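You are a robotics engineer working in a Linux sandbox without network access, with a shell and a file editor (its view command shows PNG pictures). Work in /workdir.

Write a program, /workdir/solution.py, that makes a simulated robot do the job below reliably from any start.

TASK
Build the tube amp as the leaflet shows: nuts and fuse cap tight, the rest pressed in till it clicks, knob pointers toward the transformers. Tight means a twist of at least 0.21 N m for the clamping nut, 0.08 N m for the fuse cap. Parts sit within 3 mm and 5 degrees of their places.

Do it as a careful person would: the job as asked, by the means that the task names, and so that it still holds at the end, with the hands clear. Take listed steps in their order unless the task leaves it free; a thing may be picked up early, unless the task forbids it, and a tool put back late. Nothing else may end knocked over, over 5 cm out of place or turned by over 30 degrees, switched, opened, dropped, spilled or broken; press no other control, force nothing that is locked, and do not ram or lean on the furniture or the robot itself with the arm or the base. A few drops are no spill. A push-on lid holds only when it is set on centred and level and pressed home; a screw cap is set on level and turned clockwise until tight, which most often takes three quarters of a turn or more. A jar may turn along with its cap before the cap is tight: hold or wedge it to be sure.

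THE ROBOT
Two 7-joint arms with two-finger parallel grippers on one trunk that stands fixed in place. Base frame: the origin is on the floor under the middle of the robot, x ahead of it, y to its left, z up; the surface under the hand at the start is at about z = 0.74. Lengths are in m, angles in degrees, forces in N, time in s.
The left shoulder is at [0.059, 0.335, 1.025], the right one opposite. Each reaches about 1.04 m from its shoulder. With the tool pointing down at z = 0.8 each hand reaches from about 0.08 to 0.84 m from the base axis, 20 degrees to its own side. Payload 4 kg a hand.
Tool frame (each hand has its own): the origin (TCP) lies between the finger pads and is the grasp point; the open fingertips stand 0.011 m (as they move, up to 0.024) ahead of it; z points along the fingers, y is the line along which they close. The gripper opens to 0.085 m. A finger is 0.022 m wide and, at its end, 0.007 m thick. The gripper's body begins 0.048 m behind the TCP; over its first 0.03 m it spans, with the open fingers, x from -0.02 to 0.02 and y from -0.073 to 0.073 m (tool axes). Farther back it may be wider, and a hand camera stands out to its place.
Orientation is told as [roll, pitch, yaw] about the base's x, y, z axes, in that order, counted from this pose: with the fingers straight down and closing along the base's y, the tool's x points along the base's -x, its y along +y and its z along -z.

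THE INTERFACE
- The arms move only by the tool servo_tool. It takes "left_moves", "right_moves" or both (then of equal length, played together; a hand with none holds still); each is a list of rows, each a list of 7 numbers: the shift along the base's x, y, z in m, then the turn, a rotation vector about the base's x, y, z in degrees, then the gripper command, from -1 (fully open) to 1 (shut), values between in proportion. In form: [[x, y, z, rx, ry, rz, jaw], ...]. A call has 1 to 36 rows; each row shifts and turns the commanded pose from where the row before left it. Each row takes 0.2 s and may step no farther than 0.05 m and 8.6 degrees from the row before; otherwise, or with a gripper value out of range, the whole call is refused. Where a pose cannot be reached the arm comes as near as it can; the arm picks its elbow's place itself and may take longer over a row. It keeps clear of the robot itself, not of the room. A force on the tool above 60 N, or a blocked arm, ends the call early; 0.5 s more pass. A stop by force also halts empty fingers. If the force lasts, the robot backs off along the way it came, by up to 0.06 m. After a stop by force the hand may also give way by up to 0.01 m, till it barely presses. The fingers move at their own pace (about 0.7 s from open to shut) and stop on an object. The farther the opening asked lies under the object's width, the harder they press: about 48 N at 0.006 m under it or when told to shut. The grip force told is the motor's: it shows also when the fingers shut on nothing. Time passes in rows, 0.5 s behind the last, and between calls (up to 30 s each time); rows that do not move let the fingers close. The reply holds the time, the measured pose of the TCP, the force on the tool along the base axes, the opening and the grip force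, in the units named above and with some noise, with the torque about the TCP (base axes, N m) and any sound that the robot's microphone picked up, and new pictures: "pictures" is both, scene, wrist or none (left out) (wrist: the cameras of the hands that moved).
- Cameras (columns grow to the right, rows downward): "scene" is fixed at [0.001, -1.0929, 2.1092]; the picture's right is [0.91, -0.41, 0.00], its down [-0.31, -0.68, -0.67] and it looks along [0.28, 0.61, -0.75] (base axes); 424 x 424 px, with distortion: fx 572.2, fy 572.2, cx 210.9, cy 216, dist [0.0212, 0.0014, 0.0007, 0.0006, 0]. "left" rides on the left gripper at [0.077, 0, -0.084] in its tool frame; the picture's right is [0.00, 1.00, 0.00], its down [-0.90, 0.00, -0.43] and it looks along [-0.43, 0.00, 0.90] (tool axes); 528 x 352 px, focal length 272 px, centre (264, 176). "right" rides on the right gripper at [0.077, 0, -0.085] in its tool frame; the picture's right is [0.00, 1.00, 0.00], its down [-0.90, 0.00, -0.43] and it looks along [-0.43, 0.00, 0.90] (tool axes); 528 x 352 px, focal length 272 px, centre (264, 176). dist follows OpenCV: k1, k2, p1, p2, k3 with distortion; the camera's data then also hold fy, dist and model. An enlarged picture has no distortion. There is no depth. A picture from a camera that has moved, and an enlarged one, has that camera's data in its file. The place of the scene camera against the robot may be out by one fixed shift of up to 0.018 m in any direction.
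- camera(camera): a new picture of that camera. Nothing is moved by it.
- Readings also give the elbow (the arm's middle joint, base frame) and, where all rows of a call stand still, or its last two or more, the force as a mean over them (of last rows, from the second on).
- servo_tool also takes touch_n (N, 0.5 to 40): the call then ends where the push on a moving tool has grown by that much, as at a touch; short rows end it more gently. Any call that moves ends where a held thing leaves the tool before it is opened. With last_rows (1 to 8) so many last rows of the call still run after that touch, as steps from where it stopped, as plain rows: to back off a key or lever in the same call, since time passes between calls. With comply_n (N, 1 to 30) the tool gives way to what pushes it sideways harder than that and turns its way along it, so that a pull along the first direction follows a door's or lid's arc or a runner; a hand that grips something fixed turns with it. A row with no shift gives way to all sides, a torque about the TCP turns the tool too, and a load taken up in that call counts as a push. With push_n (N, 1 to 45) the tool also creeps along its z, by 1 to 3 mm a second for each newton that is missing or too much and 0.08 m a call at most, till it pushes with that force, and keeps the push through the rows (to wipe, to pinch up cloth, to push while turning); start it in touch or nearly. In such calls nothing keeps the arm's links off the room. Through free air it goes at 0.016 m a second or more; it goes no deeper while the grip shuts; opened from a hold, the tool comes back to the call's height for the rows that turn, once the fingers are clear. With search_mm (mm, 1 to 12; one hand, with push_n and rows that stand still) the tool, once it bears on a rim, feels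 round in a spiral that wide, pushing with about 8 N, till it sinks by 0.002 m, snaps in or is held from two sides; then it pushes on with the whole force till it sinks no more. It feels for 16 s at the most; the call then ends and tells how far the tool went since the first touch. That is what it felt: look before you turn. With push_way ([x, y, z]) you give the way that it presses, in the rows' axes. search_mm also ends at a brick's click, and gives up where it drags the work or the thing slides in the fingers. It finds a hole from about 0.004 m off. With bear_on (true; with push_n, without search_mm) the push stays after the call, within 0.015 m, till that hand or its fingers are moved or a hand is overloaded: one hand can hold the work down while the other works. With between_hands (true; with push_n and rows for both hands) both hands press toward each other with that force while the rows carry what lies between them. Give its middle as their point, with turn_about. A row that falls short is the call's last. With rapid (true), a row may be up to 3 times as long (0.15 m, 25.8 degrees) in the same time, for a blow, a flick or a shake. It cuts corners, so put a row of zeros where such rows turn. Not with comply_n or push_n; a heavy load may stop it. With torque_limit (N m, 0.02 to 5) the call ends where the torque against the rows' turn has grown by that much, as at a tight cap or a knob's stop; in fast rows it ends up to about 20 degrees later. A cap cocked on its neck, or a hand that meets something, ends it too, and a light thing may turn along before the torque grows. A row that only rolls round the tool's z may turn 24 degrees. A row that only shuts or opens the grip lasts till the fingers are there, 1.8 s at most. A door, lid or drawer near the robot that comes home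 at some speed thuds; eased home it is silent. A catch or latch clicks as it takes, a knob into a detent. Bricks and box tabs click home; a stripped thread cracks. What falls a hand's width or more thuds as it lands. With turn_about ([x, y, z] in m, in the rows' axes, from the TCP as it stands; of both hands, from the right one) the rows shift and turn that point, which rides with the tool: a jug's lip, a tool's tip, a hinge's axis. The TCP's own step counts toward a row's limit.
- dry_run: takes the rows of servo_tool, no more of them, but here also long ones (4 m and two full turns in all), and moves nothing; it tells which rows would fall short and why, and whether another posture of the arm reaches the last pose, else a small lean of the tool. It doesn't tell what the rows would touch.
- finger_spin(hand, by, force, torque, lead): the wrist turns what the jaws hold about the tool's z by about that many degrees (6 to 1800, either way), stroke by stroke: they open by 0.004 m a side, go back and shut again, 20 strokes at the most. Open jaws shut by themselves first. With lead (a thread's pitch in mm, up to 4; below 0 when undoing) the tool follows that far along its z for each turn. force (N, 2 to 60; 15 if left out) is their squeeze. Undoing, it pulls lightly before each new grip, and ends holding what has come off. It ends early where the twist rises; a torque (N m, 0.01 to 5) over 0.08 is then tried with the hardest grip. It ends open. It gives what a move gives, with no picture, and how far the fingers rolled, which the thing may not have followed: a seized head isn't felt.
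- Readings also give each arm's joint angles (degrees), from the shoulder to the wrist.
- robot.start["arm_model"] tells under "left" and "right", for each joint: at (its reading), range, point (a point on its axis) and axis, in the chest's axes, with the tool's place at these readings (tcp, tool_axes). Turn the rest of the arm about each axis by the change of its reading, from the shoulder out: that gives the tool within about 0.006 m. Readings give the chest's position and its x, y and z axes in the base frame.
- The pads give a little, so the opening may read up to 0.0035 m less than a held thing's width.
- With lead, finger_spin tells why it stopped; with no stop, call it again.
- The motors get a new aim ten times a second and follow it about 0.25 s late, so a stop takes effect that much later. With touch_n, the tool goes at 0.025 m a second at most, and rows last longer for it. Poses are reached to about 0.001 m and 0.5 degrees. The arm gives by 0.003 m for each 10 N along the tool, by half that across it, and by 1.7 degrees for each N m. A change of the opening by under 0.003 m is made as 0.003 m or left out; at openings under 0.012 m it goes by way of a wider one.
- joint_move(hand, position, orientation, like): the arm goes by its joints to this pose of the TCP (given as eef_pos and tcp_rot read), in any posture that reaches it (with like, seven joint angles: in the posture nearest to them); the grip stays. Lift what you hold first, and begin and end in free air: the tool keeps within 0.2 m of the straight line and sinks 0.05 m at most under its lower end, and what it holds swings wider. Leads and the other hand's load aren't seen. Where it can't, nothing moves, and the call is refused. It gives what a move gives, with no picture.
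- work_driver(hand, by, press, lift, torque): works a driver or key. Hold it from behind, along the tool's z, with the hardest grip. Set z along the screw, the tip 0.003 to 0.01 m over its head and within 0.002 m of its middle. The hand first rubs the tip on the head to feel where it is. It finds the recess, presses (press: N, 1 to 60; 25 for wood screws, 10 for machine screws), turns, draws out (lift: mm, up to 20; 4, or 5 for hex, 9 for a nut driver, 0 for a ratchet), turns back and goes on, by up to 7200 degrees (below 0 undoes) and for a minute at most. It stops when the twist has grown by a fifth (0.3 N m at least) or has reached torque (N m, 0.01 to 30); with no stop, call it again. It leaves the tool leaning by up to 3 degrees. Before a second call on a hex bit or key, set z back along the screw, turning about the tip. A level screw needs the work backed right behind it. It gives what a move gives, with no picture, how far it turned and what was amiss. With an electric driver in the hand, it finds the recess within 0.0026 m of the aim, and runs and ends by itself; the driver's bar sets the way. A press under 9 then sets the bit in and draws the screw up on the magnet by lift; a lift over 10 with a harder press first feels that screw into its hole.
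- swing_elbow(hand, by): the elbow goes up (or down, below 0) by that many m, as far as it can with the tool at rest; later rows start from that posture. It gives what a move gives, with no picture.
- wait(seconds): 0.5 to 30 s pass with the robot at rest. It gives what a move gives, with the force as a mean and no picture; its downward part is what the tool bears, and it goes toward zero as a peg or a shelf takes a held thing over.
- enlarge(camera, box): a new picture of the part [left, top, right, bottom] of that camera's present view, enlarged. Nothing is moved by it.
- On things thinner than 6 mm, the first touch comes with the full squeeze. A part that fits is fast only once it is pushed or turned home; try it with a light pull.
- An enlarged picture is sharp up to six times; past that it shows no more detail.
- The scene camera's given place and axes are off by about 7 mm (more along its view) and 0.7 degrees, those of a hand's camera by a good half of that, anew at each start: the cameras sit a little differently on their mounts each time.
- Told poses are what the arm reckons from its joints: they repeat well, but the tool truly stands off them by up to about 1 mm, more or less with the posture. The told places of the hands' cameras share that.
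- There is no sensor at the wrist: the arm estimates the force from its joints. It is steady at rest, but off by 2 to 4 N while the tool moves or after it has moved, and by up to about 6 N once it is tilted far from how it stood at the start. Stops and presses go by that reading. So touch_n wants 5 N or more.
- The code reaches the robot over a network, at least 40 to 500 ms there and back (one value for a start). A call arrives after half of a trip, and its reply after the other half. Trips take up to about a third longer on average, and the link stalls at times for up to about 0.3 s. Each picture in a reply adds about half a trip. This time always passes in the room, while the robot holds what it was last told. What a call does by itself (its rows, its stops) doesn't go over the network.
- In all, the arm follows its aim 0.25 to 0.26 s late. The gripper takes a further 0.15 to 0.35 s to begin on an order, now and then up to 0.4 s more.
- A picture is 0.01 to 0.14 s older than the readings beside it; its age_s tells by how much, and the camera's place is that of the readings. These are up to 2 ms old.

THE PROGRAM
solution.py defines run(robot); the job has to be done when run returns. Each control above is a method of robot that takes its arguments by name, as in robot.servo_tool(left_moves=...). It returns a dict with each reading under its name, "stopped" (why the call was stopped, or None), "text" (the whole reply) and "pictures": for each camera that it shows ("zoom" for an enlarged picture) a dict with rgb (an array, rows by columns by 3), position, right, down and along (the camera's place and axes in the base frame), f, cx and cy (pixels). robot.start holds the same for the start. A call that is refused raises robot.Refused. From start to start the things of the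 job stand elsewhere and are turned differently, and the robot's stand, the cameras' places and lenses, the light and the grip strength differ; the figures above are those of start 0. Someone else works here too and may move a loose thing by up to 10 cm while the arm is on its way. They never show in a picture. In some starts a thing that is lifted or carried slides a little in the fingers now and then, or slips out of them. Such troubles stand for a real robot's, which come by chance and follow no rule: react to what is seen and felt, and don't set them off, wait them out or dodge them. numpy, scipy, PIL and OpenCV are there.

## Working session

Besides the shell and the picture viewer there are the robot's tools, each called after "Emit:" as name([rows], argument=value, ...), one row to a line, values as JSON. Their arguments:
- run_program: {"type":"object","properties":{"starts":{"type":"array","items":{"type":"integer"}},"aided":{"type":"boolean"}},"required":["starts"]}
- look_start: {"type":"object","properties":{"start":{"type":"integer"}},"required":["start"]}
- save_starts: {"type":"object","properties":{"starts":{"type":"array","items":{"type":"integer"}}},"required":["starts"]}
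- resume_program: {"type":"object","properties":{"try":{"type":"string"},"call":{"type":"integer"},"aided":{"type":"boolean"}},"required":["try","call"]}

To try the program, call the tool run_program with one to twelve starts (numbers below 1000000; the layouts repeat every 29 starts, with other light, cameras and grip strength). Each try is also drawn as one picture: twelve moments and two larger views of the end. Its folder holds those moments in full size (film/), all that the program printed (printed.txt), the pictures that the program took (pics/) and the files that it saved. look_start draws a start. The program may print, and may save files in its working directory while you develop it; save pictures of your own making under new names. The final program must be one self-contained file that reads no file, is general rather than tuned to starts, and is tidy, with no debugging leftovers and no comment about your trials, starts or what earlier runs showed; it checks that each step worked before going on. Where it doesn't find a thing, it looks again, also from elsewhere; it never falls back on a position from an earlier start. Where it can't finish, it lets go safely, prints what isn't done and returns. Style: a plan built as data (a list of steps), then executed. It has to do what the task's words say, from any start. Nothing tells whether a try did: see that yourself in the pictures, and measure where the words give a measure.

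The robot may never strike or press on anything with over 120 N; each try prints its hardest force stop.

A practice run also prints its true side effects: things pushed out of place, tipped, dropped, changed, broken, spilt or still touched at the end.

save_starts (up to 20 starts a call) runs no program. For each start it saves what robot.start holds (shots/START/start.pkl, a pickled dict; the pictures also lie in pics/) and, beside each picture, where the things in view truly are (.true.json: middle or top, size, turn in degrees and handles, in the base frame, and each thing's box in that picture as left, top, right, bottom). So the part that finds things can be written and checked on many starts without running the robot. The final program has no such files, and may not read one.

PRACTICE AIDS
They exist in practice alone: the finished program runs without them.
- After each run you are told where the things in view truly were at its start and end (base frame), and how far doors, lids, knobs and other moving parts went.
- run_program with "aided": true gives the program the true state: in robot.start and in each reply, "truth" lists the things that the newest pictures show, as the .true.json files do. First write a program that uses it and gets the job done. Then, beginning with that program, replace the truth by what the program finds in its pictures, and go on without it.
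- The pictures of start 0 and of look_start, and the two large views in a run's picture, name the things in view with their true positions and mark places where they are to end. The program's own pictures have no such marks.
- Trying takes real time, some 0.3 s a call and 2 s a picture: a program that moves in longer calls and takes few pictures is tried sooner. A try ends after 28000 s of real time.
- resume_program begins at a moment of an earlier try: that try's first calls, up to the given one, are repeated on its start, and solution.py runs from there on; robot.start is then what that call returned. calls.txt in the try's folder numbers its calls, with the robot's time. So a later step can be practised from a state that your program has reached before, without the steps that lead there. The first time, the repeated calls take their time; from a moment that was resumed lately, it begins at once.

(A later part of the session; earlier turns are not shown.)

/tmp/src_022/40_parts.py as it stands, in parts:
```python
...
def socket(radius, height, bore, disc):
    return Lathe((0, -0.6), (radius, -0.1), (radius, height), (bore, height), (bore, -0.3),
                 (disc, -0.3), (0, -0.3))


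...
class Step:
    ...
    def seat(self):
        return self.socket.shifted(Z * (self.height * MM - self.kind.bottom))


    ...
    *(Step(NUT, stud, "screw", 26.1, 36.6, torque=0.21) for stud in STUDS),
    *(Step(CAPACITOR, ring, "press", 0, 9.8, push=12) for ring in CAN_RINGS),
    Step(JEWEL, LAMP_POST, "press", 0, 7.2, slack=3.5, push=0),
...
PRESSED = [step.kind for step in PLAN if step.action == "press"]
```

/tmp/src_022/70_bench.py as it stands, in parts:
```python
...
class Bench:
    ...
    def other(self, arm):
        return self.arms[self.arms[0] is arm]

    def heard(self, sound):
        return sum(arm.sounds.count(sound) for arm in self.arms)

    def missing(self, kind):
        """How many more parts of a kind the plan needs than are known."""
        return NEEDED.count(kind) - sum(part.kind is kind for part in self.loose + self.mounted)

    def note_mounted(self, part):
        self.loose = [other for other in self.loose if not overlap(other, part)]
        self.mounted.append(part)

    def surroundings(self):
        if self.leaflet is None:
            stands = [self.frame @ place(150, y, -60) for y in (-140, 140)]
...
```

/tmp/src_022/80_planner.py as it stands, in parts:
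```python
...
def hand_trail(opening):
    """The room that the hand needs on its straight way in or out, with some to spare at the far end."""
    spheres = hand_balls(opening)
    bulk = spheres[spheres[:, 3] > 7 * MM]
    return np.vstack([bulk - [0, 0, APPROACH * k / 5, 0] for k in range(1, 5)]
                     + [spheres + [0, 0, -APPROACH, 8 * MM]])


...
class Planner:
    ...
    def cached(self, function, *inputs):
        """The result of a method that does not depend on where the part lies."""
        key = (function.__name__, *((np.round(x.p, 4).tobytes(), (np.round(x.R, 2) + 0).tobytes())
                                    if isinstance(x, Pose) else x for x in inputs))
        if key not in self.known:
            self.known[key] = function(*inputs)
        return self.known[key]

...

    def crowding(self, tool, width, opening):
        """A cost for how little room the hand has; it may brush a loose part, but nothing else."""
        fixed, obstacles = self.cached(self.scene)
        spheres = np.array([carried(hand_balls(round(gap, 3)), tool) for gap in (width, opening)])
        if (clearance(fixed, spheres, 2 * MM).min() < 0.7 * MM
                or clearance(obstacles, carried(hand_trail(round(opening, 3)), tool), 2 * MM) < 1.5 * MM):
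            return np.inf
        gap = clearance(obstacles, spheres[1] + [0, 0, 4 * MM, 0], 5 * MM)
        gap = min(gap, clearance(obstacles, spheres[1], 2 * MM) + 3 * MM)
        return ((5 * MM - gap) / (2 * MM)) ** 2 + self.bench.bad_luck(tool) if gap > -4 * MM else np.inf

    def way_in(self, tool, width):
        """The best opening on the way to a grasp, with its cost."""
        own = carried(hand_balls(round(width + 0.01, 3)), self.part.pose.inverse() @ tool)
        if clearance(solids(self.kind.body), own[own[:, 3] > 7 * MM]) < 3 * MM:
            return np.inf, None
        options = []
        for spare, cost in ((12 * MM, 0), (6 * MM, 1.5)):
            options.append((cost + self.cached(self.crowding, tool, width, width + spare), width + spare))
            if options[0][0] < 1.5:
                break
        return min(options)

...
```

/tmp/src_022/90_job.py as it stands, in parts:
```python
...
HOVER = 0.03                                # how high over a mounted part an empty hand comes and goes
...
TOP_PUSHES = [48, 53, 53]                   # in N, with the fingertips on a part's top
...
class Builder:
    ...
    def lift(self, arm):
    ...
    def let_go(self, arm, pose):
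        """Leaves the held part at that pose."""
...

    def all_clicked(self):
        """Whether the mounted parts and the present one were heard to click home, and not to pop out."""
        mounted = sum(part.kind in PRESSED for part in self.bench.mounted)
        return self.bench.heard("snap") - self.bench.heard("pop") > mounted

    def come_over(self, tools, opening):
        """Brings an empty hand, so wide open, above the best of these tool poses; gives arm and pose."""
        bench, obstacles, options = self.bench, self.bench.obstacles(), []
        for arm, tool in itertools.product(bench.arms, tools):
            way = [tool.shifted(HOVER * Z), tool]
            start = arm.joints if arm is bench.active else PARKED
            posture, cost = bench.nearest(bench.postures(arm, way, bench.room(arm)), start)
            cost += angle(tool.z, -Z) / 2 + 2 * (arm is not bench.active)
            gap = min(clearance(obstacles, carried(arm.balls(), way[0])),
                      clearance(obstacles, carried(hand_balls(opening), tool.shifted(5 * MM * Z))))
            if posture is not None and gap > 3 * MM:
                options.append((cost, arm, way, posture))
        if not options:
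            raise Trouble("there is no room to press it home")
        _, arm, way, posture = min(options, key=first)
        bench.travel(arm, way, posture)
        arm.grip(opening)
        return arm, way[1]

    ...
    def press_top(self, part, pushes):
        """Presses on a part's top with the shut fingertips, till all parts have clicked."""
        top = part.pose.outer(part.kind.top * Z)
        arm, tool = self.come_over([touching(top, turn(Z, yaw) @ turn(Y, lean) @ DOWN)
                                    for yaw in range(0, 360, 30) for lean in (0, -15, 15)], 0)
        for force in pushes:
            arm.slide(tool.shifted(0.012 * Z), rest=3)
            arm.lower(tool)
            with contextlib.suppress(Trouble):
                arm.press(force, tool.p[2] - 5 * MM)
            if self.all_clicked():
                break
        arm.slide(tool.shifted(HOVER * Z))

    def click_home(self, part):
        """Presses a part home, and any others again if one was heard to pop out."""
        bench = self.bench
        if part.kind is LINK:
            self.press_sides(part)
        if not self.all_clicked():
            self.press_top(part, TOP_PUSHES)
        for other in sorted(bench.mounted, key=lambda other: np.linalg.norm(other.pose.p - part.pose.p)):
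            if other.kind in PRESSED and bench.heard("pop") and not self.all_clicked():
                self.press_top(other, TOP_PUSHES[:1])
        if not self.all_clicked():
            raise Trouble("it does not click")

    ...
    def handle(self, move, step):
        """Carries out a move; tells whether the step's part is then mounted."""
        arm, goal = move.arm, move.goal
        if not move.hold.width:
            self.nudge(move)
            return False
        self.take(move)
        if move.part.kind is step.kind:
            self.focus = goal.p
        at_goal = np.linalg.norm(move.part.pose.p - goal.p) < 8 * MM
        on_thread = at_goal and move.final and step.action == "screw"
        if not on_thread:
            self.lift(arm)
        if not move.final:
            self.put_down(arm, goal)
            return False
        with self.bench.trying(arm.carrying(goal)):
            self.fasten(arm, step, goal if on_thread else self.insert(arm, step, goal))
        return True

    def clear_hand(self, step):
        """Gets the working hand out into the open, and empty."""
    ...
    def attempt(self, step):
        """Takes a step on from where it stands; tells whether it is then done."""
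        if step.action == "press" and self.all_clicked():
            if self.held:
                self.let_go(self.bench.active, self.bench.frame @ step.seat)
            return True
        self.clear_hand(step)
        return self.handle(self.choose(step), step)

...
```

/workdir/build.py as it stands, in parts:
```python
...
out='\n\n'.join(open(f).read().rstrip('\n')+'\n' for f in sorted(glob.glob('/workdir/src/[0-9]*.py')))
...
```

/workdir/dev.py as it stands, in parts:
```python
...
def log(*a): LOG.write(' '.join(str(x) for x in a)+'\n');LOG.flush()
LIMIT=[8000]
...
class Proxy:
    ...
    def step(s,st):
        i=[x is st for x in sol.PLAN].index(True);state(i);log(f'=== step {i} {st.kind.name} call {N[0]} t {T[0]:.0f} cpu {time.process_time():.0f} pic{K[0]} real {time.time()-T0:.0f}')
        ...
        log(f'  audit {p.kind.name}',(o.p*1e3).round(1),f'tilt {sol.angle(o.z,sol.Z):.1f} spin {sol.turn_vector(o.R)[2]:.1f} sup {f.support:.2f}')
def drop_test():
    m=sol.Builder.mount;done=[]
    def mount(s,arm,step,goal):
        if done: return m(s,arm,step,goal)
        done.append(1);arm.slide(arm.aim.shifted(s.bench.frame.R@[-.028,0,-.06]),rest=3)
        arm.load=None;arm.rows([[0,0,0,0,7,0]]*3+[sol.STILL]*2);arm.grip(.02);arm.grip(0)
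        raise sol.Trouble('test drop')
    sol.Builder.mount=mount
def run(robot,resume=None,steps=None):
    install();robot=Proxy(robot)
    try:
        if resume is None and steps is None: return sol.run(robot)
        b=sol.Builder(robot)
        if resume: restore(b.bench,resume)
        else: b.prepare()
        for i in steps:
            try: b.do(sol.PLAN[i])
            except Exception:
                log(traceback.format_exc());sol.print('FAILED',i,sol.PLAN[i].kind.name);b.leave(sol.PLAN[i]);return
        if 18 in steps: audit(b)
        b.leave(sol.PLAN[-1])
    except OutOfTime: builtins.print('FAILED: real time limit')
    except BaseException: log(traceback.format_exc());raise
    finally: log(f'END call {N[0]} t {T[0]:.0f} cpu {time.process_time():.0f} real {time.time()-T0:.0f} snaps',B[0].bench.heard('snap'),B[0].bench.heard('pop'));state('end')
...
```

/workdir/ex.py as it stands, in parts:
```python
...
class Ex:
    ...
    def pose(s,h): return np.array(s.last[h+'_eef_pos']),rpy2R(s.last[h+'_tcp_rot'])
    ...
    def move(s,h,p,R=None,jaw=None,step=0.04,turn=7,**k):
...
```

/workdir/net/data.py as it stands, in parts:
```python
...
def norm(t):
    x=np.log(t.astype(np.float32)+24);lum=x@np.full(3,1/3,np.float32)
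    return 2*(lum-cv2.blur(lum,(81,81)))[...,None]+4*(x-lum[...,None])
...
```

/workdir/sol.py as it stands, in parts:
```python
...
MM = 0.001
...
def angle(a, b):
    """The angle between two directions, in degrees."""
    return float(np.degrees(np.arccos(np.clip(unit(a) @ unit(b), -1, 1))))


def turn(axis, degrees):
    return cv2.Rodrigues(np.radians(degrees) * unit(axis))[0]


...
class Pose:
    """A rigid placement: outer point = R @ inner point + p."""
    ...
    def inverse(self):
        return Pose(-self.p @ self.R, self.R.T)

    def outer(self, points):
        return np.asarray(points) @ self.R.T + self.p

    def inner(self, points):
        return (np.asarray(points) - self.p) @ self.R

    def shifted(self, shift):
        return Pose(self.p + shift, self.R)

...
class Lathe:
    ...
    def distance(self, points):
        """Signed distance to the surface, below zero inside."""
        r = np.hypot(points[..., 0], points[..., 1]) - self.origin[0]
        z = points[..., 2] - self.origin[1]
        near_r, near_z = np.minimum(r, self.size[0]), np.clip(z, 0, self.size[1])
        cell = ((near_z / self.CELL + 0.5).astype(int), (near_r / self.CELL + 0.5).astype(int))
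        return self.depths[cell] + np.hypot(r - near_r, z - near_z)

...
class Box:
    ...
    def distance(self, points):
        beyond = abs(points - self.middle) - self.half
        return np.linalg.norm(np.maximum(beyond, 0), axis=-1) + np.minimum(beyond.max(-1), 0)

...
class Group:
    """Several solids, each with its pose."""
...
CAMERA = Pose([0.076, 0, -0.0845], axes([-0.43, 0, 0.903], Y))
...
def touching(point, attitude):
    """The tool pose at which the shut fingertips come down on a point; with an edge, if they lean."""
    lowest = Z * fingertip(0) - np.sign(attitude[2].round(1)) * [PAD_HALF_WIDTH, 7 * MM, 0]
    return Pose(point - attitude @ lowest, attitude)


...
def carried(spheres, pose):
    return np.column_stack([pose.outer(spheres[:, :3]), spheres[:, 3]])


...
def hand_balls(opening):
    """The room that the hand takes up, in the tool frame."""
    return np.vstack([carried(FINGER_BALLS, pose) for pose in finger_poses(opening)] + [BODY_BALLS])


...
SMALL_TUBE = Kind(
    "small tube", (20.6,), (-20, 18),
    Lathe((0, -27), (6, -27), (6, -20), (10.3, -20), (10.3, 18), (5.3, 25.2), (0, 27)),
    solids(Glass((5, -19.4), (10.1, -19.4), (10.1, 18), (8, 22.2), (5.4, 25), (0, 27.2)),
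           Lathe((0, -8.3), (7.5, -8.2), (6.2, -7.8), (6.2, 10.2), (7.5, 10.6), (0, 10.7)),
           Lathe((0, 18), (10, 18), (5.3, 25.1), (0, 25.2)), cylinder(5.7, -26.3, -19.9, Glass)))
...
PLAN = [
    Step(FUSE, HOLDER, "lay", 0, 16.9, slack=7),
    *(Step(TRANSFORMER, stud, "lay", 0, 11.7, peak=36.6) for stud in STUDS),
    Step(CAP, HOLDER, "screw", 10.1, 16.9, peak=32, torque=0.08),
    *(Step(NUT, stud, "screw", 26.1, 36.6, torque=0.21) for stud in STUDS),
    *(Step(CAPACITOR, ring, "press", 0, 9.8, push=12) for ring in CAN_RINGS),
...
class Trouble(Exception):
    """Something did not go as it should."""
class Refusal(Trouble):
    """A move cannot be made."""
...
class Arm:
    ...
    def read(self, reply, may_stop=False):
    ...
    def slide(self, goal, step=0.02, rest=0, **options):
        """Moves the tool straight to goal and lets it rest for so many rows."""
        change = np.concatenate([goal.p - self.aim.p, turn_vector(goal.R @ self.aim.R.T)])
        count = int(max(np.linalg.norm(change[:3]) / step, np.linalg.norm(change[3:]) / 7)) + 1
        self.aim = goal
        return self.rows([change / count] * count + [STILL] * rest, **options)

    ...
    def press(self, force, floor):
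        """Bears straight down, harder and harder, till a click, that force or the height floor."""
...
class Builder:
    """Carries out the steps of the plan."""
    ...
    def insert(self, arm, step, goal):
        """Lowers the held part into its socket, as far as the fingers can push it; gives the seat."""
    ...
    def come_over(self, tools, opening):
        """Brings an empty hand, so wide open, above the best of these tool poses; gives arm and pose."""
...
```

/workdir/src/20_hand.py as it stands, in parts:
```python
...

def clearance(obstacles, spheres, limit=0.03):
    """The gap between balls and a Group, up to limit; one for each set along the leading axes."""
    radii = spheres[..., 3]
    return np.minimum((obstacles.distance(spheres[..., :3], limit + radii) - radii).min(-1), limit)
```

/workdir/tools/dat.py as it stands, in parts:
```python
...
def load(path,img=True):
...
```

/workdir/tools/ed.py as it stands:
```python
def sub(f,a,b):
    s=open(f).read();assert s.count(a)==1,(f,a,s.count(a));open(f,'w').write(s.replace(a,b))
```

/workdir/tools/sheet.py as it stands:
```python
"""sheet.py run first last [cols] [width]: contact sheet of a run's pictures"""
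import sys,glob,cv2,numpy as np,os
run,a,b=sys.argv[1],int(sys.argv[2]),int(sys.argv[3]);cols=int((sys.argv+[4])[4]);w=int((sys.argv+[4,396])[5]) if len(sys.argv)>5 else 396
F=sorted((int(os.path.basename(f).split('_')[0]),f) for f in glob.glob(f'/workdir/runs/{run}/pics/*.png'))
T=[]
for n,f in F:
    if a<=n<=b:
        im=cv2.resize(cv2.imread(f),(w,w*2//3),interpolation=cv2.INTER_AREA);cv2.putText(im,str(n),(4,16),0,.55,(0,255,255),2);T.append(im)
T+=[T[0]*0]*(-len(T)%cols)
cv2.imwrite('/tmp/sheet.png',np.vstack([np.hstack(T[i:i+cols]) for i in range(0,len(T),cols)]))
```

```bash
cd /workdir && cat > /tmp/c1.py <<'E'
import sys,json;sys.path.insert(0,'/workdir')
from sol import *
np.set_printoptions(precision=1,suppress=True)
def tool(n):
    d=json.load(open(f'/workdir/runs/022_start1011/pics/{n}_zoom.json'))
    u,_,v=np.linalg.svd(np.column_stack([d['right'],d['down'],d['along']]))
    return Pose(d['position'],u@v)@CAMERA.inverse()
t=tool(1215);t=t.shifted(0.06*t.z);print(t.p*1e3,angle(t.z,-Z))
tube=Pose([0.417,0.001,0.828])
for op in (.027,.036):
  for dz in (0,.005,.01,.02):
    s=carried(hand_balls(op),t.shifted(dz*Z));d=SMALL_TUBE.body.distance(tube.inner(s[:,:3]))-s[:,3];k=d.argmin();print(op,dz,d[k]*1e3,hand_balls(op)[k]*1e3)
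print('tube top in tool',t.inner(tube.outer([0,0,.027]))*1e3,t.inner(tube.outer([0,0,.018]))*1e3)
E
python3 /tmp/c1.py; python3 tools/sheet.py 022_start1011 1133 1178 4; python3 - <<'E'
import cv2,numpy as np
a=cv2.imread('/workdir/start0/pics/000_left.png');import glob
F=sorted(glob.glob('/workdir/runs/022_start1011/film/*'));print(F)
E
```

```text
[408.6  84.3 830.6] 59.94843132224996
0.027 0 1.6460851430892942 [  8. -56. -72.  14.]
0.027 0.005 4.5913946479558945 [  8. -56. -72.  14.]
0.027 0.01 8.857764951939515 [  8. -56. -72.  14.]
0.027 0.02 18.857764951939526 [  8. -56. -72.  14.]
0.036 0 1.6460851430892942 [  8. -56. -72.  14.]
0.036 0.005 4.5913946479558945 [  8. -56. -72.  14.]
0.036 0.01 8.857764951939515 [  8. -56. -72.  14.]
0.036 0.02 18.523959703512816 [  7.  -43.  -28.4   9. ]
tube top in tool [  4.2 -67.1 -55.5] [ 12.  -67.1 -51. ]
['/workdir/runs/022_start1011/film/00_0s.png', '/workdir/runs/022_start1011/film/01_72s.png', '/workdir/runs/022_start1011/film/02_131s.png', '/workdir/runs/022_start1011/film/03_234s.png', '/workdir/runs/022_start1011/film/04_366s.png', '/workdir/runs/022_start1011/film/05_676s.png', '/workdir/runs/022_start1011/film/06_1110s.png', '/workdir/runs/022_start1011/film/07_1365s.png', '/workdir/runs/022_start1011/film/08_1680s.png', '/workdir/runs/022_start1011/film/09_2177s.png', '/workdir/runs/022_start1011/film/10_2682s.png', '/workdir/runs/022_start1011/film/11_3235s.png']
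```

View /tmp/sheet.png

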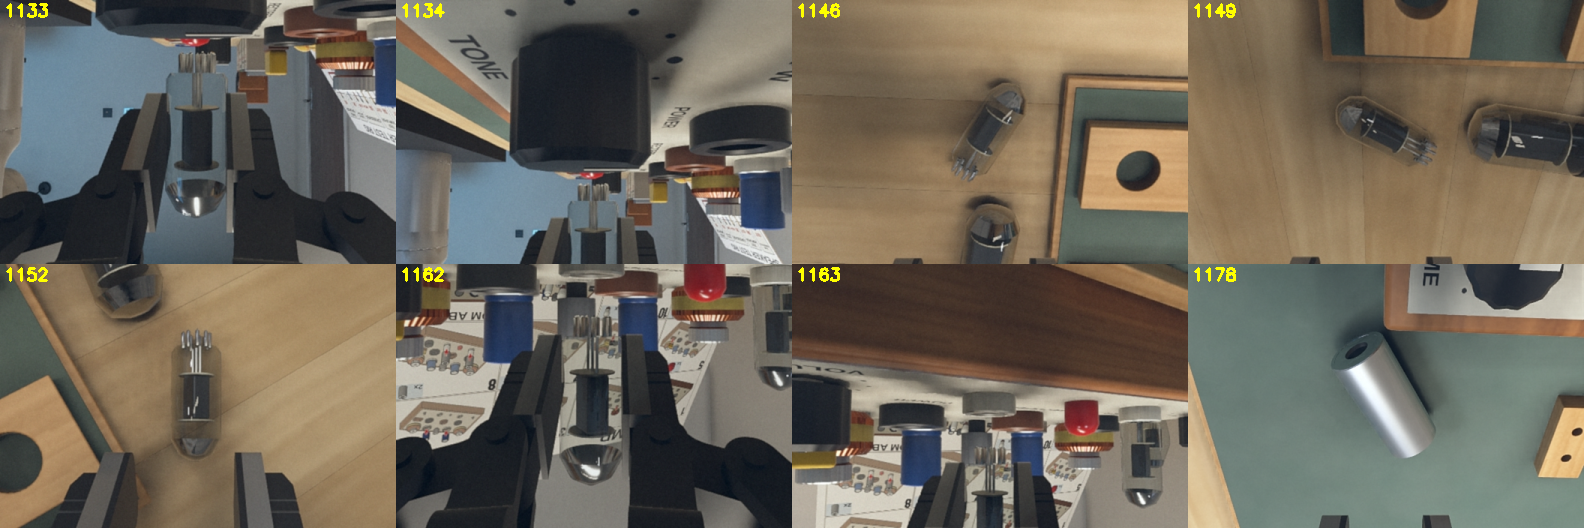

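```bash
cd /workdir && cat > /tmp/c2.py <<'E'
import glob,re,collections
R=collections.defaultdict(list)
for f in sorted(glob.glob('/workdir/runs/02[01]_*/log.txt')):
    t=open(f).read();steps=re.split(r'=== step ',t)[1:]
    aud=collections.defaultdict(list)
    for m in re.finditer(r'audit (.*?) \[(.*?)\] tilt (\S+)',t): aud[m[1]].append(float(m[3]))
    seen=collections.Counter()
    for s in steps:
        name=re.match(r'\d+ (.*?) call',s)[1];mv=re.findall(r'move .*? lean (\S+) cost (\S+) seat',s)
        k=seen[name];seen[name]+=1
        if mv and name in('can capacitor','tube shield','power tube','rectifier tube','small tube'):
            R[name,mv[-1][0]].append(f"{aud[name][k] if len(aud[name])>k else '-'}{'T' if '  top ' in s else ''}")
for k in sorted(R): print(k,' '.join(R[k]))
E
python3 /tmp/c2.py; cat tools/plantest.py
```

```text
('can capacitor', '0') - 0.0 0.0
('can capacitor', '30') 0.0 0.0 0.0 0.0
('can capacitor', '45') 0.0 0.0 - - 0.0 0.0 0.0 0.0 0.0 1.0 0.0 0.0
('can capacitor', '60') 0.0 0.0 0.0T 0.0 0.0T 0.0 0.0 0.0T 0.0 0.0T 0.0 3.0 - 0.0 0.0 3.6 0.0T 0.0 0.0
('power tube', '0') 0.0 0.0 0.0 0.0 0.0 0.0 0.0 0.0 0.0 0.0
('power tube', '30') 0.0
('power tube', '45') 0.0 0.0 0.0 0.0 0.0 0.0 0.0 0.0 0.0 0.0 0.0 0.0 0.0 0.0
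('power tube', '60') 0.0 0.0 0.0T 0.0 0.0T 0.0 0.0 0.0 0.0
('rectifier tube', '0') 0.0 0.0 0.0 0.0 0.0 0.0 0.0 0.0
('rectifier tube', '45') 0.0 0.0 0.0 0.0 0.0
('rectifier tube', '60') 0.0 0.0 0.0 0.0
('small tube', '0') - - - - - - - - - - -
('small tube', '30') - - - - -
('small tube', '45') - - - - - - - - -
('small tube', '60') - - - - - - - - -
('tube shield', '30') 0.0 0.0 0.0
('tube shield', '45') 0.0 0.0 0.0 0.0 0.0 0.0 0.0T 0.0 0.0 0.0 0.0 0.0 0.0 0.0 0.0 0.0
('tube shield', '60') 0.0 0.0 0.0 0.0 0.0 0.0 0.0T 0.0 0.0T 0.0T 0.0 0.0T 0.0T 0.0 0.0
from vis import *
L=pickle.load(open('/workdir/labels.pkl','rb'));LEAF=pickle.load(open('/workdir/leaf.pkl','rb'))
class R: pass
def bench_of(path):
    r=R();r.start=pickle.load(open('/workdir/shots/0/start.pkl','rb'));b=Bench(r)
    b.frame=CAL[path][0];b.leaflet=LEAF[path];b.loose=[Part(KEY[o['k']],o['pose']) for o in L[path]]
    for a in b.arms: a.joints=PARKED.copy()
    return b
def lean(m): return 'R' if m.hold.width==0 else 'E' if abs(m.hold.tool.R[2,1])>.5 else f"{angle(m.hold.tool.z,-Z):.0f}"
if __name__=='__main__':
  for path in CAL:
    if len(sys.argv)>1 and str(stno(path)) not in sys.argv[1].split(','): continue
    b=bench_of(path);out=[];t0=time.time()
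    for step in PLAN:
        c=[p for p in b.loose if p.kind is step.kind];part=c[-int(len(sys.argv)>2)];s=step.kind.name.split()[-1][:5] if step.kind not in(SMALL_TUBE,POWER_TUBE,RECTIFIER) else step.kind.name[:5];s+=':';t1=time.time()
        for k in range(5):
            m=Planner(b,part,step).next_move()
            if m is None: s+='NONE ';break
            b.active=m.arm;m.arm.joints=m.posture
            s+=f"{'' if m.part is part else '('+m.part.kind.name+')'}{m.arm.side[0]}{lean(m)}{'F' if m.final else 'S' if m.goal.z[2]>.9 else 'L'}{m.cost:.0f} ";m.part.pose=m.goal
            if m.final: break
        if time.time()-t1>8: s+=f'[{time.time()-t1:.0f}s] '
        part.pose=b.frame@step.seat;b.loose.remove(part);b.mounted.append(part)
        if k or m is None or m.cost>13 or '[' in s: out.append(s)
    print(stno(path),f'{time.time()-t0:.0f}s',''.join(out),flush=True)
```

```bash
cd /workdir && ls -l --time-style=+%H:%M runs/022_*/film.png | awk '{print $6,$7}'; export OMP_NUM_THREADS=1 OPENBLAS_NUM_THREADS=1; cd tools; (timeout 3000 python3 plantest.py > /tmp/plan_old.txt 2>&1 &) ; sleep 5; cd /workdir && python3 - <<'E'
import sys;sys.path.insert(0,'tools')
from ed import sub
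sub('src/40_parts.py','"press", 0, 9.8, push=12)','"press", 0, 9.8)')
sub('src/20_hand.py','''def clearance(obstacles''','''def bulk(spheres):
    """The hand's balls without those of the fingertips."""
    return spheres[spheres[:, 3] > 7 * MM]


def clearance(obstacles''')
P='src/80_planner.py'
sub(P,'''    bulk = spheres[spheres[:, 3] > 7 * MM]
    return np.vstack([bulk - [0''','''    return np.vstack([bulk(spheres) - [0''')
sub(P,'own[own[:, 3] > 7 * MM]','bulk(own)')
sub(P,'''        gap = clearance(obstacles, spheres[1] + [0, 0, 4 * MM, 0], 5 * MM)
        gap = min(gap, clearance(obstacles, spheres[1], 2 * MM) + 3 * MM)
''','''        gap = min(clearance(obstacles, spheres[1] + [0, 0, 4 * MM, 0], 5 * MM),
                  clearance(obstacles, spheres[1], 2 * MM) + 3 * MM,
                  clearance(self.cached(self.bench.fixtures), bulk(spheres[1]), 9 * MM) - 4 * MM)
''')
B='src/70_bench.py'
sub(B,'''    def heard(self, sound):
        return sum(arm.sounds.count(sound) for arm in self.arms)
''','''    def heard(self, sound):
        """How often a sound was heard since the last part was mounted."""
        return sum(arm.sounds.count(sound) for arm in self.arms)

    def clicks(self):
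        """How many more parts are clicked home than count as mounted."""
        return self.heard("snap") - self.heard("pop")
''')
sub(B,'''        self.mounted.append(part)
''','''        self.mounted.append(part)
        for arm in self.arms:
            arm.sounds.clear()
''')
J='src/90_job.py'
sub(J,'''    def all_clicked(self):
        """Whether the mounted parts and the present one were heard to click home, and not to pop out."""
        mounted = sum(part.kind in PRESSED for part in self.bench.mounted)
        return self.bench.heard("snap") - self.bench.heard("pop") > mounted
''','''    def all_clicked(self):
        """Whether the present part was heard to click home, and none to pop out."""
        return self.bench.clicks() > 0
''')
sub(J,'raise Trouble("there is no room to press it home")','raise Refusal("there is no room to press it home")')
sub(J,'''till all parts have clicked."""
        top = part.pose.outer(part.kind.top * Z)
''','''till it clicks."""
        top, clicks = part.pose.outer(part.kind.top * Z), self.bench.clicks()
''')
sub(J,'''            if self.all_clicked():
                break
        arm.slide(tool.shifted(HOVER * Z))
''','''            if self.bench.clicks() > clicks:
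                break
        arm.slide(tool.shifted(HOVER * Z))

    def press_again(self, point, clicks):
        """If a part has popped out, presses the mounted ones from point outward, till the clicks add up."""
        bench = self.bench
        for part in sorted(bench.mounted, key=lambda part: np.linalg.norm(part.pose.p - point)):
            if part.kind in PRESSED and bench.heard("pop") and bench.clicks() < clicks:
                with contextlib.suppress(Refusal):
                    self.press_top(part, TOP_PUSHES[:1])
''')
sub(J,'''        """Presses a part home, and any others again if one was heard to pop out."""
        bench = self.bench
''','''        """Presses home a part that stands in its socket."""
''')
sub(J,'''        for other in sorted(bench.mounted, key=lambda other: np.linalg.norm(other.pose.p - part.pose.p)):
            if other.kind in PRESSED and bench.heard("pop") and not self.all_clicked():
                self.press_top(other, TOP_PUSHES[:1])
''','''        self.press_again(part.pose.p, 1)
''')
sub(J,'''            self.lift(arm)
        if not move.final:''','''            self.lift(arm)
        if self.bench.clicks() < 0:
            raise Trouble("another part has to be pressed home first")
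        if not move.final:''')
sub(J,'''        if step.action == "press" and self.all_clicked():
            if self.held:
                self.let_go(self.bench.active, self.bench.frame @ step.seat)
            return True
        self.clear_hand(step)
''','''        seat = self.bench.frame @ step.seat
        if step.action == "press" and self.all_clicked():
            if self.held:
                self.let_go(self.bench.active, seat)
            return self.all_clicked()
        self.clear_hand(step)
        self.press_again(seat.p, 0)
''')
E
python3 build.py; cd tools; (timeout 3000 python3 plantest.py > /tmp/plan_new.txt 2>&1 &) ; sleep 540; wc -l /tmp/plan_*.txt
```

```text
00:00 runs/022_start1010/film.png
00:00 runs/022_start1011/film.png
00:00 runs/022_start1012/film.png
00:00 runs/022_start1013/film.png
00:00 runs/022_start1014/film.png
00:00 runs/022_start1015/film.png
00:00 runs/022_start1016/film.png
00:00 runs/022_start1017/film.png
00:00 runs/022_start1018/film.png
00:00 runs/022_start1019/film.png
00:00 runs/022_start1020/film.png
   9 /tmp/plan_new.txt
  13 /tmp/plan_old.txt
  22 total
```

```bash
cd /workdir && python3 - <<'E'
s=open('dev.py').read()
a=s.index('def drop_test');b=s.index('def run(')
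s=s[:a]+s[b:]
s+='''
def pop_test(inside):
    do,fasten=sol.Builder.do,sol.Builder.fasten;done=[]
    def shove(s,arm,way,n,want=1):
        for k in range(n):
            arm.slide(arm.aim.shifted(way*1e-3),rest=2)
            if s.bench.heard('pop')>=want or np.linalg.norm(arm.force[:2])>25: break
        log('TEST shoved',k+1,s.bench.clicks());arm.slide(arm.aim.shifted(-way*1e-3*(k+1)),.002,rest=2)
    def do2(s,step):
        if step is sol.PLAN[14] and not inside:
            p=s.bench.mounted[-1];top=p.pose.outer([-.022,0,.014])
            arm,tool=s.come_over([sol.touching(top,s.bench.frame.R@sol.turn(sol.Z,y)@sol.DOWN) for y in(90,270)],0)
            arm.slide(tool,.005,rest=2);shove(s,arm,s.bench.frame.R[:,0],14);arm.slide(tool.shifted(.05*sol.Z))
        do(s,step)
    def fasten2(s,arm,step,seat):
        if step is sol.PLAN[14+(not inside)] and not done:
            done.append(1);shove(s,arm,arm.tool.R[:,1],10,2);arm.press(35,arm.tool.p[2]-.004)
        fasten(s,arm,step,seat)
    sol.Builder.do,sol.Builder.fasten=do2,fasten2
'''
open('dev.py','w').write(s)
E
cp solution.py /tmp/solution_022.py; cat > solution.py <<'E'
import sys,os
sys.path.insert(0,"/workdir")
import dev
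def run(robot):
    dev.pop_test(os.getcwd()[-1] in '13579');dev.LIMIT[0]=3600
    dev.run(robot,steps=[12,13,14,15])
E
sleep 560; wc -l /tmp/plan_*.txt
```

```text
  19 /tmp/plan_new.txt
  22 /tmp/plan_old.txt
  41 total
```

```bash
sleep 400; wc -l /tmp/plan_*.txt; paste -d'\n' /tmp/plan_old.txt /tmp/plan_new.txt | cut -c1-420
```

```text
  22 /tmp/plan_new.txt
  30 /tmp/plan_old.txt
  52 total
0 36s nut:r45S16 l0F4 nut:l60S16 r0F3 link:r135L37 r60F15 [12s] power:l90L18 r45F9 [13s] 
0 79s nut:r45S17 l0F4 nut:l60S16 r0F3 link:rRL41 rRL40 r135L30 r35F13 [53s] power:l90L18 l45F7 [14s] 
1 9s nut:r60S15 r0F2 link:r45F16 shiel:l45F17 power:l60S15 l0F2 
1 9s nut:r60S15 r0F2 link:r45F16 shiel:l60F18 power:l60S16 l0F2 
2 33s capac:r60F13 link:r90L23 r35F14 [18s] small:l45F16 shiel:r90L15 r45F7 
2 34s capac:r60F14 link:r90L23 r35F14 [18s] small:l45F16 shiel:r60F16 shiel:r90L15 r45F7 
3 24s link:l52F17 power:l90L18 l45F7 [13s] power:lRL17 l60F9 
3 68s link:l52F17 power:l90L18 l45F7 [16s] power:lRL18 l60F10 [45s] 
4 9s nut:r15S11 r0F2 capac:r60F15 link:r35F13 shiel:l60F16 
4 9s nut:r15S11 r0F2 capac:r60F15 link:r35F13 shiel:l60F16 
5 18s power:l90L17 l45F7 [12s] recti:l60F15 
5 18s power:l90L17 l45F7 [12s] recti:l60F16 
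6 127s fuse:l15F14 [66s] nut:l90L24 r60S14 l0F4 [31s] jewel:r90L25 r30F16 [13s] link:rEL26 r35F12 shiel:rEL19 r45F7 recti:l110L17 l45F7 
6 136s fuse:l15F14 [65s] nut:l90L24 r60S14 l0F4 [32s] capac:r60S16 r15F5 [9s] jewel:r90L25 r30F16 [12s] link:rEL26 r35F12 shiel:rEL21 r45F7 recti:l110L17 l45F7 
7 61s nut:l45S11 l0F1 capac:rEL18 r45F7 [9s] shiel:l90L15 l60F8 [27s] shiel:r90L21 r45F7 [9s] power:l110L17 r45F8 [11s] 
7 71s nut:l45S11 l0F1 capac:rEL18 r45F7 [10s] shiel:l90L15 l60F8 [30s] shiel:r90L21 r45F7 [9s] power:l110L17 l45F9 [14s] power:l60S14 l0F2 
8 46s nut:l45S13 l0F2 knob:r60F14 power:l90L15 l45F7 [39s] 
8 58s nut:l45S13 l0F2 knob:r60F14 power:l90L16 l45F7 [50s] 
9 29s link:rRL26 l60F16 [17s] small:l90L18 r45F9 shiel:r60F16 recti:l60F18 
9 64s capac:r90L15 r30F6 [14s] link:r90L27 l60F19 [35s] small:l90L20 r45F9 shiel:r60F16 recti:l60F17 
10 61s nut:r60S15 r0F2 link:rRL25 r35F13 [8s] knob:r90L18 r45F10 small:l75L21 l45F7 power:lRL25 r90L18 l30F8 [38s] 
10 71s nut:r60S15 r0F2 link:rRL25 r35F13 [9s] knob:r90L19 r45F10 small:l75L22 l45F8 power:lRL25 r90L18 l30F8 [42s] 
11 17s nut:r45S13 r0F2 link:r40F15 small:l90L18 l60F10 recti:l90L15 l45F7 
11 18s nut:r45S13 r0F2 link:r40F15 small:l90L18 r45F9 recti:l90L15 l60F8 
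12 51s cap:r15S11 l0F3 nut:l90L24 l60S13 l0F2 [32s] link:r52F16 power:l90L16 r45F8 [10s] 
12 54s cap:r15S11 l0F3 nut:l90L24 l60S13 l0F2 [35s] link:r52F16 power:l90L16 r45F8 [11s] 
13 40s link:r90L22 l45F13 [15s] knob:r90L21 l45F11 small:(power tube)l90L17 l60F9 [14s] shiel:r60F14 
13 45s capac:l60S17 l0F2 link:r90L22 l45F13 [16s] knob:r90L21 l45F11 small:(power tube)l90L17 l60F9 [17s] shiel:r60F13 shiel:r60F14 
14 18s link:l35F14 shiel:r90L18 r45F8 [10s] 
14 19s link:l35F14 shiel:r90L18 l45F8 [11s] 
15 42s nut:l30S13 l0F2 capac:r90L16 r45F7 link:r110L28 r40F13 [20s] small:l60S14 l0F1 recti:l90L17 l45F9 
15 61s nut:l30S13 l0F2 capac:r90L16 r45F7 [9s] link:rRL32 r90L25 r40F13 [38s] small:l60F14 recti:l90L17 l45F9 
16 25s capac:r90L16 r45F7 [10s] link:r45F15 small:l90L18 l45F7 power:lRL19 l60F12 
16 116s capac:r90L16 r45F7 [10s] link:r45F15 small:l90L18 l45F7 power:lRL21 l60F13 [96s] 
17 39s cap:l60S15 r0F3 nut:l30S15 l0F1 link:(tube shield)r90L19 r45F12 [14s] shiel:l60F14 power:r90L18 r45F7 [13s] 
17 57s cap:l60S15 r0F3 nut:l30S15 l0F1 link:(tube shield)r90L19 r45F13 shiel:l90L14 l45F7 [28s] power:r90L18 r45F7 [14s] 
18 100s cap:r75L22 r60S12 r0F2 [63s] nut:l45S10 l0F2 capac:r110L17 r45F8 [8s] link:r135L30 r60F13 [10s] power:r90L15 r45F8 [12s] 
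18 106s cap:r75L22 r60S12 r0F2 [63s] nut:l45S10 l0F2 capac:r110L18 r30F7 [11s] link:r135L28 r60F13 [11s] power:r90L16 r45F8 [12s] 
19 26s link:r90L20 r40F12 small:l90L21 r45F10 shiel:l60F13 power:l90L19 r45F9 [14s] 
19 29s link:r90L20 r40F12 small:l90L21 r45F10 shiel:l60F13 power:l90L20 r45F9 [15s] 
20 173s nut:l90L22 l45S13 l0F2 [66s] small:lEL23 r45F9 [24s] small:rRL26 l90L20 r45F9 [17s] shiel:r60F15 power:(rectifier tube)l75L27 l110L17 l45F8 [59s] 
20 206s nut:l90L22 l45S13 l0F2 [73s] link:l35F13 small:lEL24 r45F9 [26s] small:rRL27 l90L20 r45F9 [24s] shiel:r60F15 power:(rectifier tube)l75L27 l110L17 r45F8 [74s] 
21 31s capac:r90L16 r45F7 [8s] capac:l90L18 r45F8 [8s] link:r40F16 small:r90L19 r45F7 small:l110L18 r45F9 
21 63s capac:r90L16 r45F7 [11s] capac:l90L18 r45F8 [10s] link:r40F21 [25s] small:r90L19 r45F8 small:l110L18 r45F9 power:r60F13 
22 124s jewel:r135L31 r30F18 [11s] link:r90L24 l52F16 [27s] knob:r90L23 l60S16 r0F4 [54s] small:l90L16 l30F7 power:l90L14 l45F7 [17s] recti:l90L17 l45F8 

23 33s capac:rEL19 r45F8 [25s] link:r40F17 

24 62s link:r90L24 r35F13 [46s] shiel:r90L17 r45F8 [10s] 

25 9s 

26 34s nut:l30S14 l0F2 nut:r45S16 r0F2 link:l90L21 r35F14 [10s] power:l90L17 r45F8 [13s] 

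27 11s link:l52F16 small:l90L18 l45F7 

28 42s fuse:(power tube)l90L14 l0F2 [17s] nut:l30S11 l0F2 link:r110L30 r35F12 [10s] knob:r90L17 r60S13 r0F2 small:l90L14 l45F7 

30 10s nut:r60S16 l0F4 link:r40F15 knob:l60S17 l0F2 shiel:l45F17 
```

```bash
cd /workdir && pkill -f plantest.py; python3 - <<'E'
import sys;sys.path.insert(0,'tools')
from ed import sub
P='src/80_planner.py'
sub(P,'''                  clearance(self.cached(self.bench.fixtures), bulk(spheres[1]), 9 * MM) - 4 * MM)
''','''                  *(clearance(tall, bulk(spheres[1]), 9 * MM) - 4 * MM for tall in self.cached(self.touchy)))
''')
sub(P,'''    def crowding(self''','''    def touchy(self):
        """The mounted parts that pop out at a light touch from the side."""
        return [Group([(part.kind.body, part.pose)]) for part in self.bench.mounted
                if part.kind in PRESSED and part.kind.top > 0.02]

    def crowding(self''')
E
python3 build.py; awk 'length>110' src/[0-9][0-8]*.py src/75* src/55*; export OMP_NUM_THREADS=1 OPENBLAS_NUM_THREADS=1; cd tools; (timeout 3000 python3 plantest.py 0,1,2,3,4,5,6,7,8,9,10,11,12,13,14,15,16 > /tmp/plan_n1.txt 2>&1 &) ; (timeout 3000 python3 plantest.py 17,18,19,20,21,22,23,24,25,26,27,28,30 > /tmp/plan_n2.txt 2>&1 &) ; sleep 570; wc -l /tmp/plan_n?.txt
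```

```text
  14 /tmp/plan_n1.txt
   7 /tmp/plan_n2.txt
  21 total
```

```bash
sleep 330; cat /tmp/plan_n1.txt /tmp/plan_n2.txt > /tmp/plan_new.txt; python3 - <<'E'
import re
f=lambda p:{l.split()[0]:re.sub(r'\[\d+s\] ','',l.split(' ',2)[2].strip()+' ') for l in open(p)}
a,b=f('/tmp/plan_old.txt'),f('/tmp/plan_new.txt');print(len(a),len(b))
for k in b:
    if a[k]!=b[k]:
        A,B=[re.findall(r'\w+:.*?(?= \w+:|$)',x[k].strip()) for x in(a,b)];print(k,[x for x in A if x not in B],'->',[x for x in B if x not in A])
E
```

```text
30 30
0 ['power:l90L18 r45F9'] -> ['power:l90L18 l45F7']
1 ['shiel:l45F17'] -> ['shiel:l60F18']
3 ['power:lRL17 l60F9'] -> ['power:lRL18 l60F10']
5 ['recti:l60F15'] -> ['recti:l60F16']
7 [] -> ['recti:l60F14']
8 ['power:l90L15 l45F7'] -> ['power:l90L16 l45F8']
9 ['recti:l60F18'] -> ['recti:l60F17']
16 ['power:lRL19 l60F12'] -> ['power:lRL21 l60F13']
17 ['shiel:l60F14'] -> ['shiel:l90L14 l45F7']
18 ['link:r135L30 r60F13'] -> ['link:r135L28 r60F13']
23 ['link:r40F17'] -> ['link:r40F16']
30 ['shiel:l45F17'] -> ['shiel:l60F18']
```

Emit:
run_program(starts=[4,25,27,30])

```text
start 4: the program ran to its end; ended at 590 s after 371 calls; force stops 0; side effects: none; picture: runs/023_start4/film.png
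truly, at the start (base frame, m): ring transformer middle [0.374, 0.397, 0.765], turned 84.0 degrees; ring transformer middle [0.259, 0.244, 0.762], turned 89.0 degrees; cartridge fuse middle [0.475, 0.253, 0.768], turned -93.0 degrees; clamping nut middle [0.297, 0.368, 0.76], turned -14.0 degrees; can capacitor middle [0.286, -0.106, 0.766], turned -86.0 degrees; power tube middle [0.556, 0.373, 0.795], turned -93.0 degrees; small tube middle [0.387, 0.332, 0.762], turned 20.0 degrees; tube shield middle [0.43, -0.152, 0.766], turned -5.0 degrees; pointer knob middle [0.575, -0.277, 0.756], turned -56.0 degrees; clamping nut middle [0.265, 0.078, 0.76], turned 172.0 degrees; can capacitor middle [0.302, -0.063, 0.766], turned -111.0 degrees; power tube middle [0.55, 0.249, 0.795], turned -93.0 degrees; small tube middle [0.629, 0.389, 0.75], turned 8.0 degrees; tube shield middle [0.293, -0.165, 0.766], turned -118.0 degrees; pointer knob middle [0.5, -0.132, 0.762], turned -22.0 degrees; rectifier tube middle [0.515, 0.308, 0.77], turned 36.0 degrees
truly, at the end (base frame, m): ring transformer middle [0.374, 0.397, 0.765], turned 84.0 degrees; ring transformer middle [0.258, 0.244, 0.762], turned 89.0 degrees; cartridge fuse middle [0.475, 0.253, 0.768], turned -93.0 degrees; clamping nut middle [0.297, 0.368, 0.76], turned -14.0 degrees; can capacitor middle [0.286, -0.106, 0.766], turned -86.0 degrees; power tube middle [0.556, 0.373, 0.795], turned -93.0 degrees; small tube middle [0.393, 0.011, 0.828], turned 18.0 degrees; tube shield middle [0.393, 0.011, 0.83], turned -108.0 degrees; pointer knob middle [0.576, -0.277, 0.756], turned -56.0 degrees; clamping nut middle [0.265, 0.078, 0.76], turned 172.0 degrees; can capacitor middle [0.302, -0.063, 0.766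], turned -111.0 degrees; power tube middle [0.55, 0.25, 0.795], turned -93.0 degrees; small tube middle [0.397, 0.104, 0.828], turned -44.0 degrees; tube shield middle [0.397, 0.104, 0.83], turned -138.0 degrees; pointer knob middle [0.5, -0.132, 0.762], turned -22.0 degrees; rectifier tube middle [0.516, 0.308, 0.77], turned 18.0 degrees

start 25: the program ran to its end; ended at 536 s after 338 calls; force stops 0; side effects: none; picture: runs/023_start25/film.png
truly, at the start (base frame, m): ring transformer middle [0.37, 0.424, 0.761], turned 125.0 degrees; ring transformer middle [0.44, 0.282, 0.765], turned 8.0 degrees; cartridge fuse middle [0.498, 0.245, 0.768], turned -92.0 degrees; clamping nut middle [0.298, 0.332, 0.76], turned -105.0 degrees; can capacitor middle [0.53, -0.255, 0.766], turned -16.0 degrees; power tube middle [0.512, 0.442, 0.755], turned 81.0 degrees; small tube middle [0.38, 0.309, 0.762], turned -172.0 degrees; tube shield middle [0.38, -0.146, 0.766], turned 27.0 degrees; pointer knob middle [0.352, 0.031, 0.762], turned -82.0 degrees; clamping nut middle [0.342, 0.207, 0.76], turned -4.0 degrees; can capacitor middle [0.577, -0.283, 0.766], turned -81.0 degrees; power tube middle [0.329, 0.156, 0.767], turned -148.0 degrees; small tube middle [0.593, 0.438, 0.75], turned -123.0 degrees; tube shield middle [0.6, -0.01, 0.766], turned -3.0 degrees; pointer knob middle [0.328, -0.269, 0.762], turned -87.0 degrees; rectifier tube middle [0.575, 0.304, 0.802], turned -92.0 degrees
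truly, at the end (base frame, m): ring transformer middle [0.37, 0.424, 0.761], turned 125.0 degrees; ring transformer middle [0.44, 0.282, 0.765], turned 8.0 degrees; cartridge fuse middle [0.498, 0.245, 0.768], turned -92.0 degrees; clamping nut middle [0.298, 0.332, 0.76], turned -105.0 degrees; power tube middle [0.512, 0.442, 0.755], turned 81.0 degrees; tube shield middle [0.416, 0.001, 0.83], turned 87.0 degrees; pointer knob middle [0.352, 0.031, 0.762], turned -82.0 degrees; clamping nut middle [0.342, 0.207, 0.76], turned -4.0 degrees; can capacitor middle [0.577, -0.283, 0.766], turned -81.0 degrees; power tube middle [0.329, 0.156, 0.767], turned -148.0 degrees; small tube middle [0.416, 0.001, 0.828], turned 17.0 degrees; tube shield middle [0.42, 0.095, 0.83], turned -63.0 degrees; rectifier tube middle [0.575, 0.304, 0.802], turned -92.0 degrees; fuse cap middle [0.306, -0.105, 0.765], turned -133.0 degrees

start 27: the program ran to its end; ended at 965 s after 496 calls; force stops 0; side effects: none; picture: runs/023_start27/film.png
truly, at the start (base frame, m): ring transformer middle [0.521, 0.286, 0.765], turned -43.0 degrees; ring transformer middle [0.419, 0.032, 0.765], turned 164.0 degrees; cartridge fuse middle [0.594, 0.132, 0.768], turned -94.0 degrees; clamping nut middle [0.423, 0.265, 0.76], turned -167.0 degrees; can capacitor middle [0.661, -0.311, 0.766], turned 16.0 degrees; power tube middle [0.678, 0.25, 0.795], turned -94.0 degrees; small tube middle [0.598, 0.32, 0.75], turned 63.0 degrees; tube shield middle [0.412, -0.161, 0.766], turned -102.0 degrees; pointer knob middle [0.445, -0.28, 0.762], turned -107.0 degrees; clamping nut middle [0.486, 0.147, 0.76], turned 138.0 degrees; can capacitor middle [0.608, -0.356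, 0.766], turned -5.0 degrees; power tube middle [0.668, 0.126, 0.795], turned -94.0 degrees; small tube middle [0.531, 0.192, 0.762], turned -77.0 degrees; tube shield middle [0.516, -0.376, 0.766], turned -12.0 degrees; pointer knob middle [0.44, -0.074, 0.762], turned -107.0 degrees; rectifier tube middle [0.777, 0.254, 0.758], turned -13.0 degrees
truly, at the end (base frame, m): ring transformer middle [0.521, 0.286, 0.765], turned -43.0 degrees; ring transformer middle [0.419, 0.032, 0.765], turned 164.0 degrees; cartridge fuse middle [0.594, 0.132, 0.768], turned -94.0 degrees; clamping nut middle [0.423, 0.265, 0.76], turned -167.0 degrees; can capacitor middle [0.661, -0.311, 0.766], turned 16.0 degrees; power tube middle [0.678, 0.25, 0.795], turned -94.0 degrees; small tube middle [0.51, -0.015, 0.828], turned -25.0 degrees; tube shield middle [0.503, -0.109, 0.83], turned 161.0 degrees; pointer knob middle [0.445, -0.28, 0.762], turned -107.0 degrees; clamping nut middle [0.486, 0.147, 0.76], turned 138.0 degrees; can capacitor middle [0.608, -0.356, 0.766], turned -5.0 degrees; power tube middle [0.668, 0.126, 0.795], turned -94.0 degrees; small tube middle [0.503, -0.109, 0.828], turned 123.0 degrees; tube shield middle [0.51, -0.015, 0.83], turned 38.0 degrees; pointer knob middle [0.44, -0.074, 0.762], turned -107.0 degrees; rectifier tube middle [0.777, 0.254, 0.758], turned -13.0 degrees

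start 30: the program ran to its end; ended at 608 s after 367 calls; force stops 0; side effects: none; picture: runs/023_start30/film.png
truly, at the start (base frame, m): ring transformer middle [0.446, 0.436, 0.765], turned -83.0 degrees; ring transformer middle [0.4, 0.116, 0.765], turned 148.0 degrees; cartridge fuse middle [0.538, 0.333, 0.768], turned -83.0 degrees; clamping nut middle [0.344, 0.45, 0.76], turned 115.0 degrees; can capacitor middle [0.564, -0.139, 0.766], turned 65.0 degrees; power tube middle [0.598, 0.465, 0.795], turned -83.0 degrees; small tube middle [0.403, 0.506, 0.75], turned 73.0 degrees; tube shield middle [0.675, 0.036, 0.766], turned -155.0 degrees; pointer knob middle [0.36, -0.095, 0.754], turned 96.0 degrees; clamping nut middle [0.328, 0.187, 0.754], turned 99.0 degrees; can capacitor middle [0.39, -0.149, 0.766], turned -39.0 degrees; power tube middle [0.707, 0.341, 0.755], turned 167.0 degrees; small tube middle [0.49, 0.524, 0.75], turned -62.0 degrees; tube shield middle [0.679, -0.076, 0.766], turned -105.0 degrees; pointer knob middle [0.628, -0.11, 0.762], turned 160.0 degrees; rectifier tube middle [0.673, 0.429, 0.757], turned -13.0 degrees
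truly, at the end (base frame, m): ring transformer middle [0.446, 0.436, 0.765], turned -83.0 degrees; ring transformer middle [0.4, 0.116, 0.765], turned 148.0 degrees; cartridge fuse middle [0.538, 0.333, 0.768], turned -83.0 degrees; clamping nut middle [0.344, 0.45, 0.76], turned 115.0 degrees; can capacitor middle [0.564, -0.139, 0.766], turned 65.0 degrees; power tube middle [0.598, 0.465, 0.795], turned -83.0 degrees; tube shield middle [0.486, 0.173, 0.83], turned 23.0 degrees; pointer knob middle [0.36, -0.095, 0.754], turned 96.0 degrees; clamping nut middle [0.328, 0.187, 0.754], turned 99.0 degrees; can capacitor middle [0.39, -0.149, 0.766], turned -39.0 degrees; power tube middle [0.707, 0.341, 0.755], turned 167.0 degrees; small tube middle [0.497, 0.08, 0.828], turned 53.0 degrees; tube shield middle [0.497, 0.08, 0.83], turned -84.0 degrees; pointer knob middle [0.628, -0.11, 0.762], turned 160.0 degrees; rectifier tube middle [0.673, 0.429, 0.757], turned -13.0 degrees; fuse cap middle [0.42, 0.018, 0.765], turned -64.0 degrees
```

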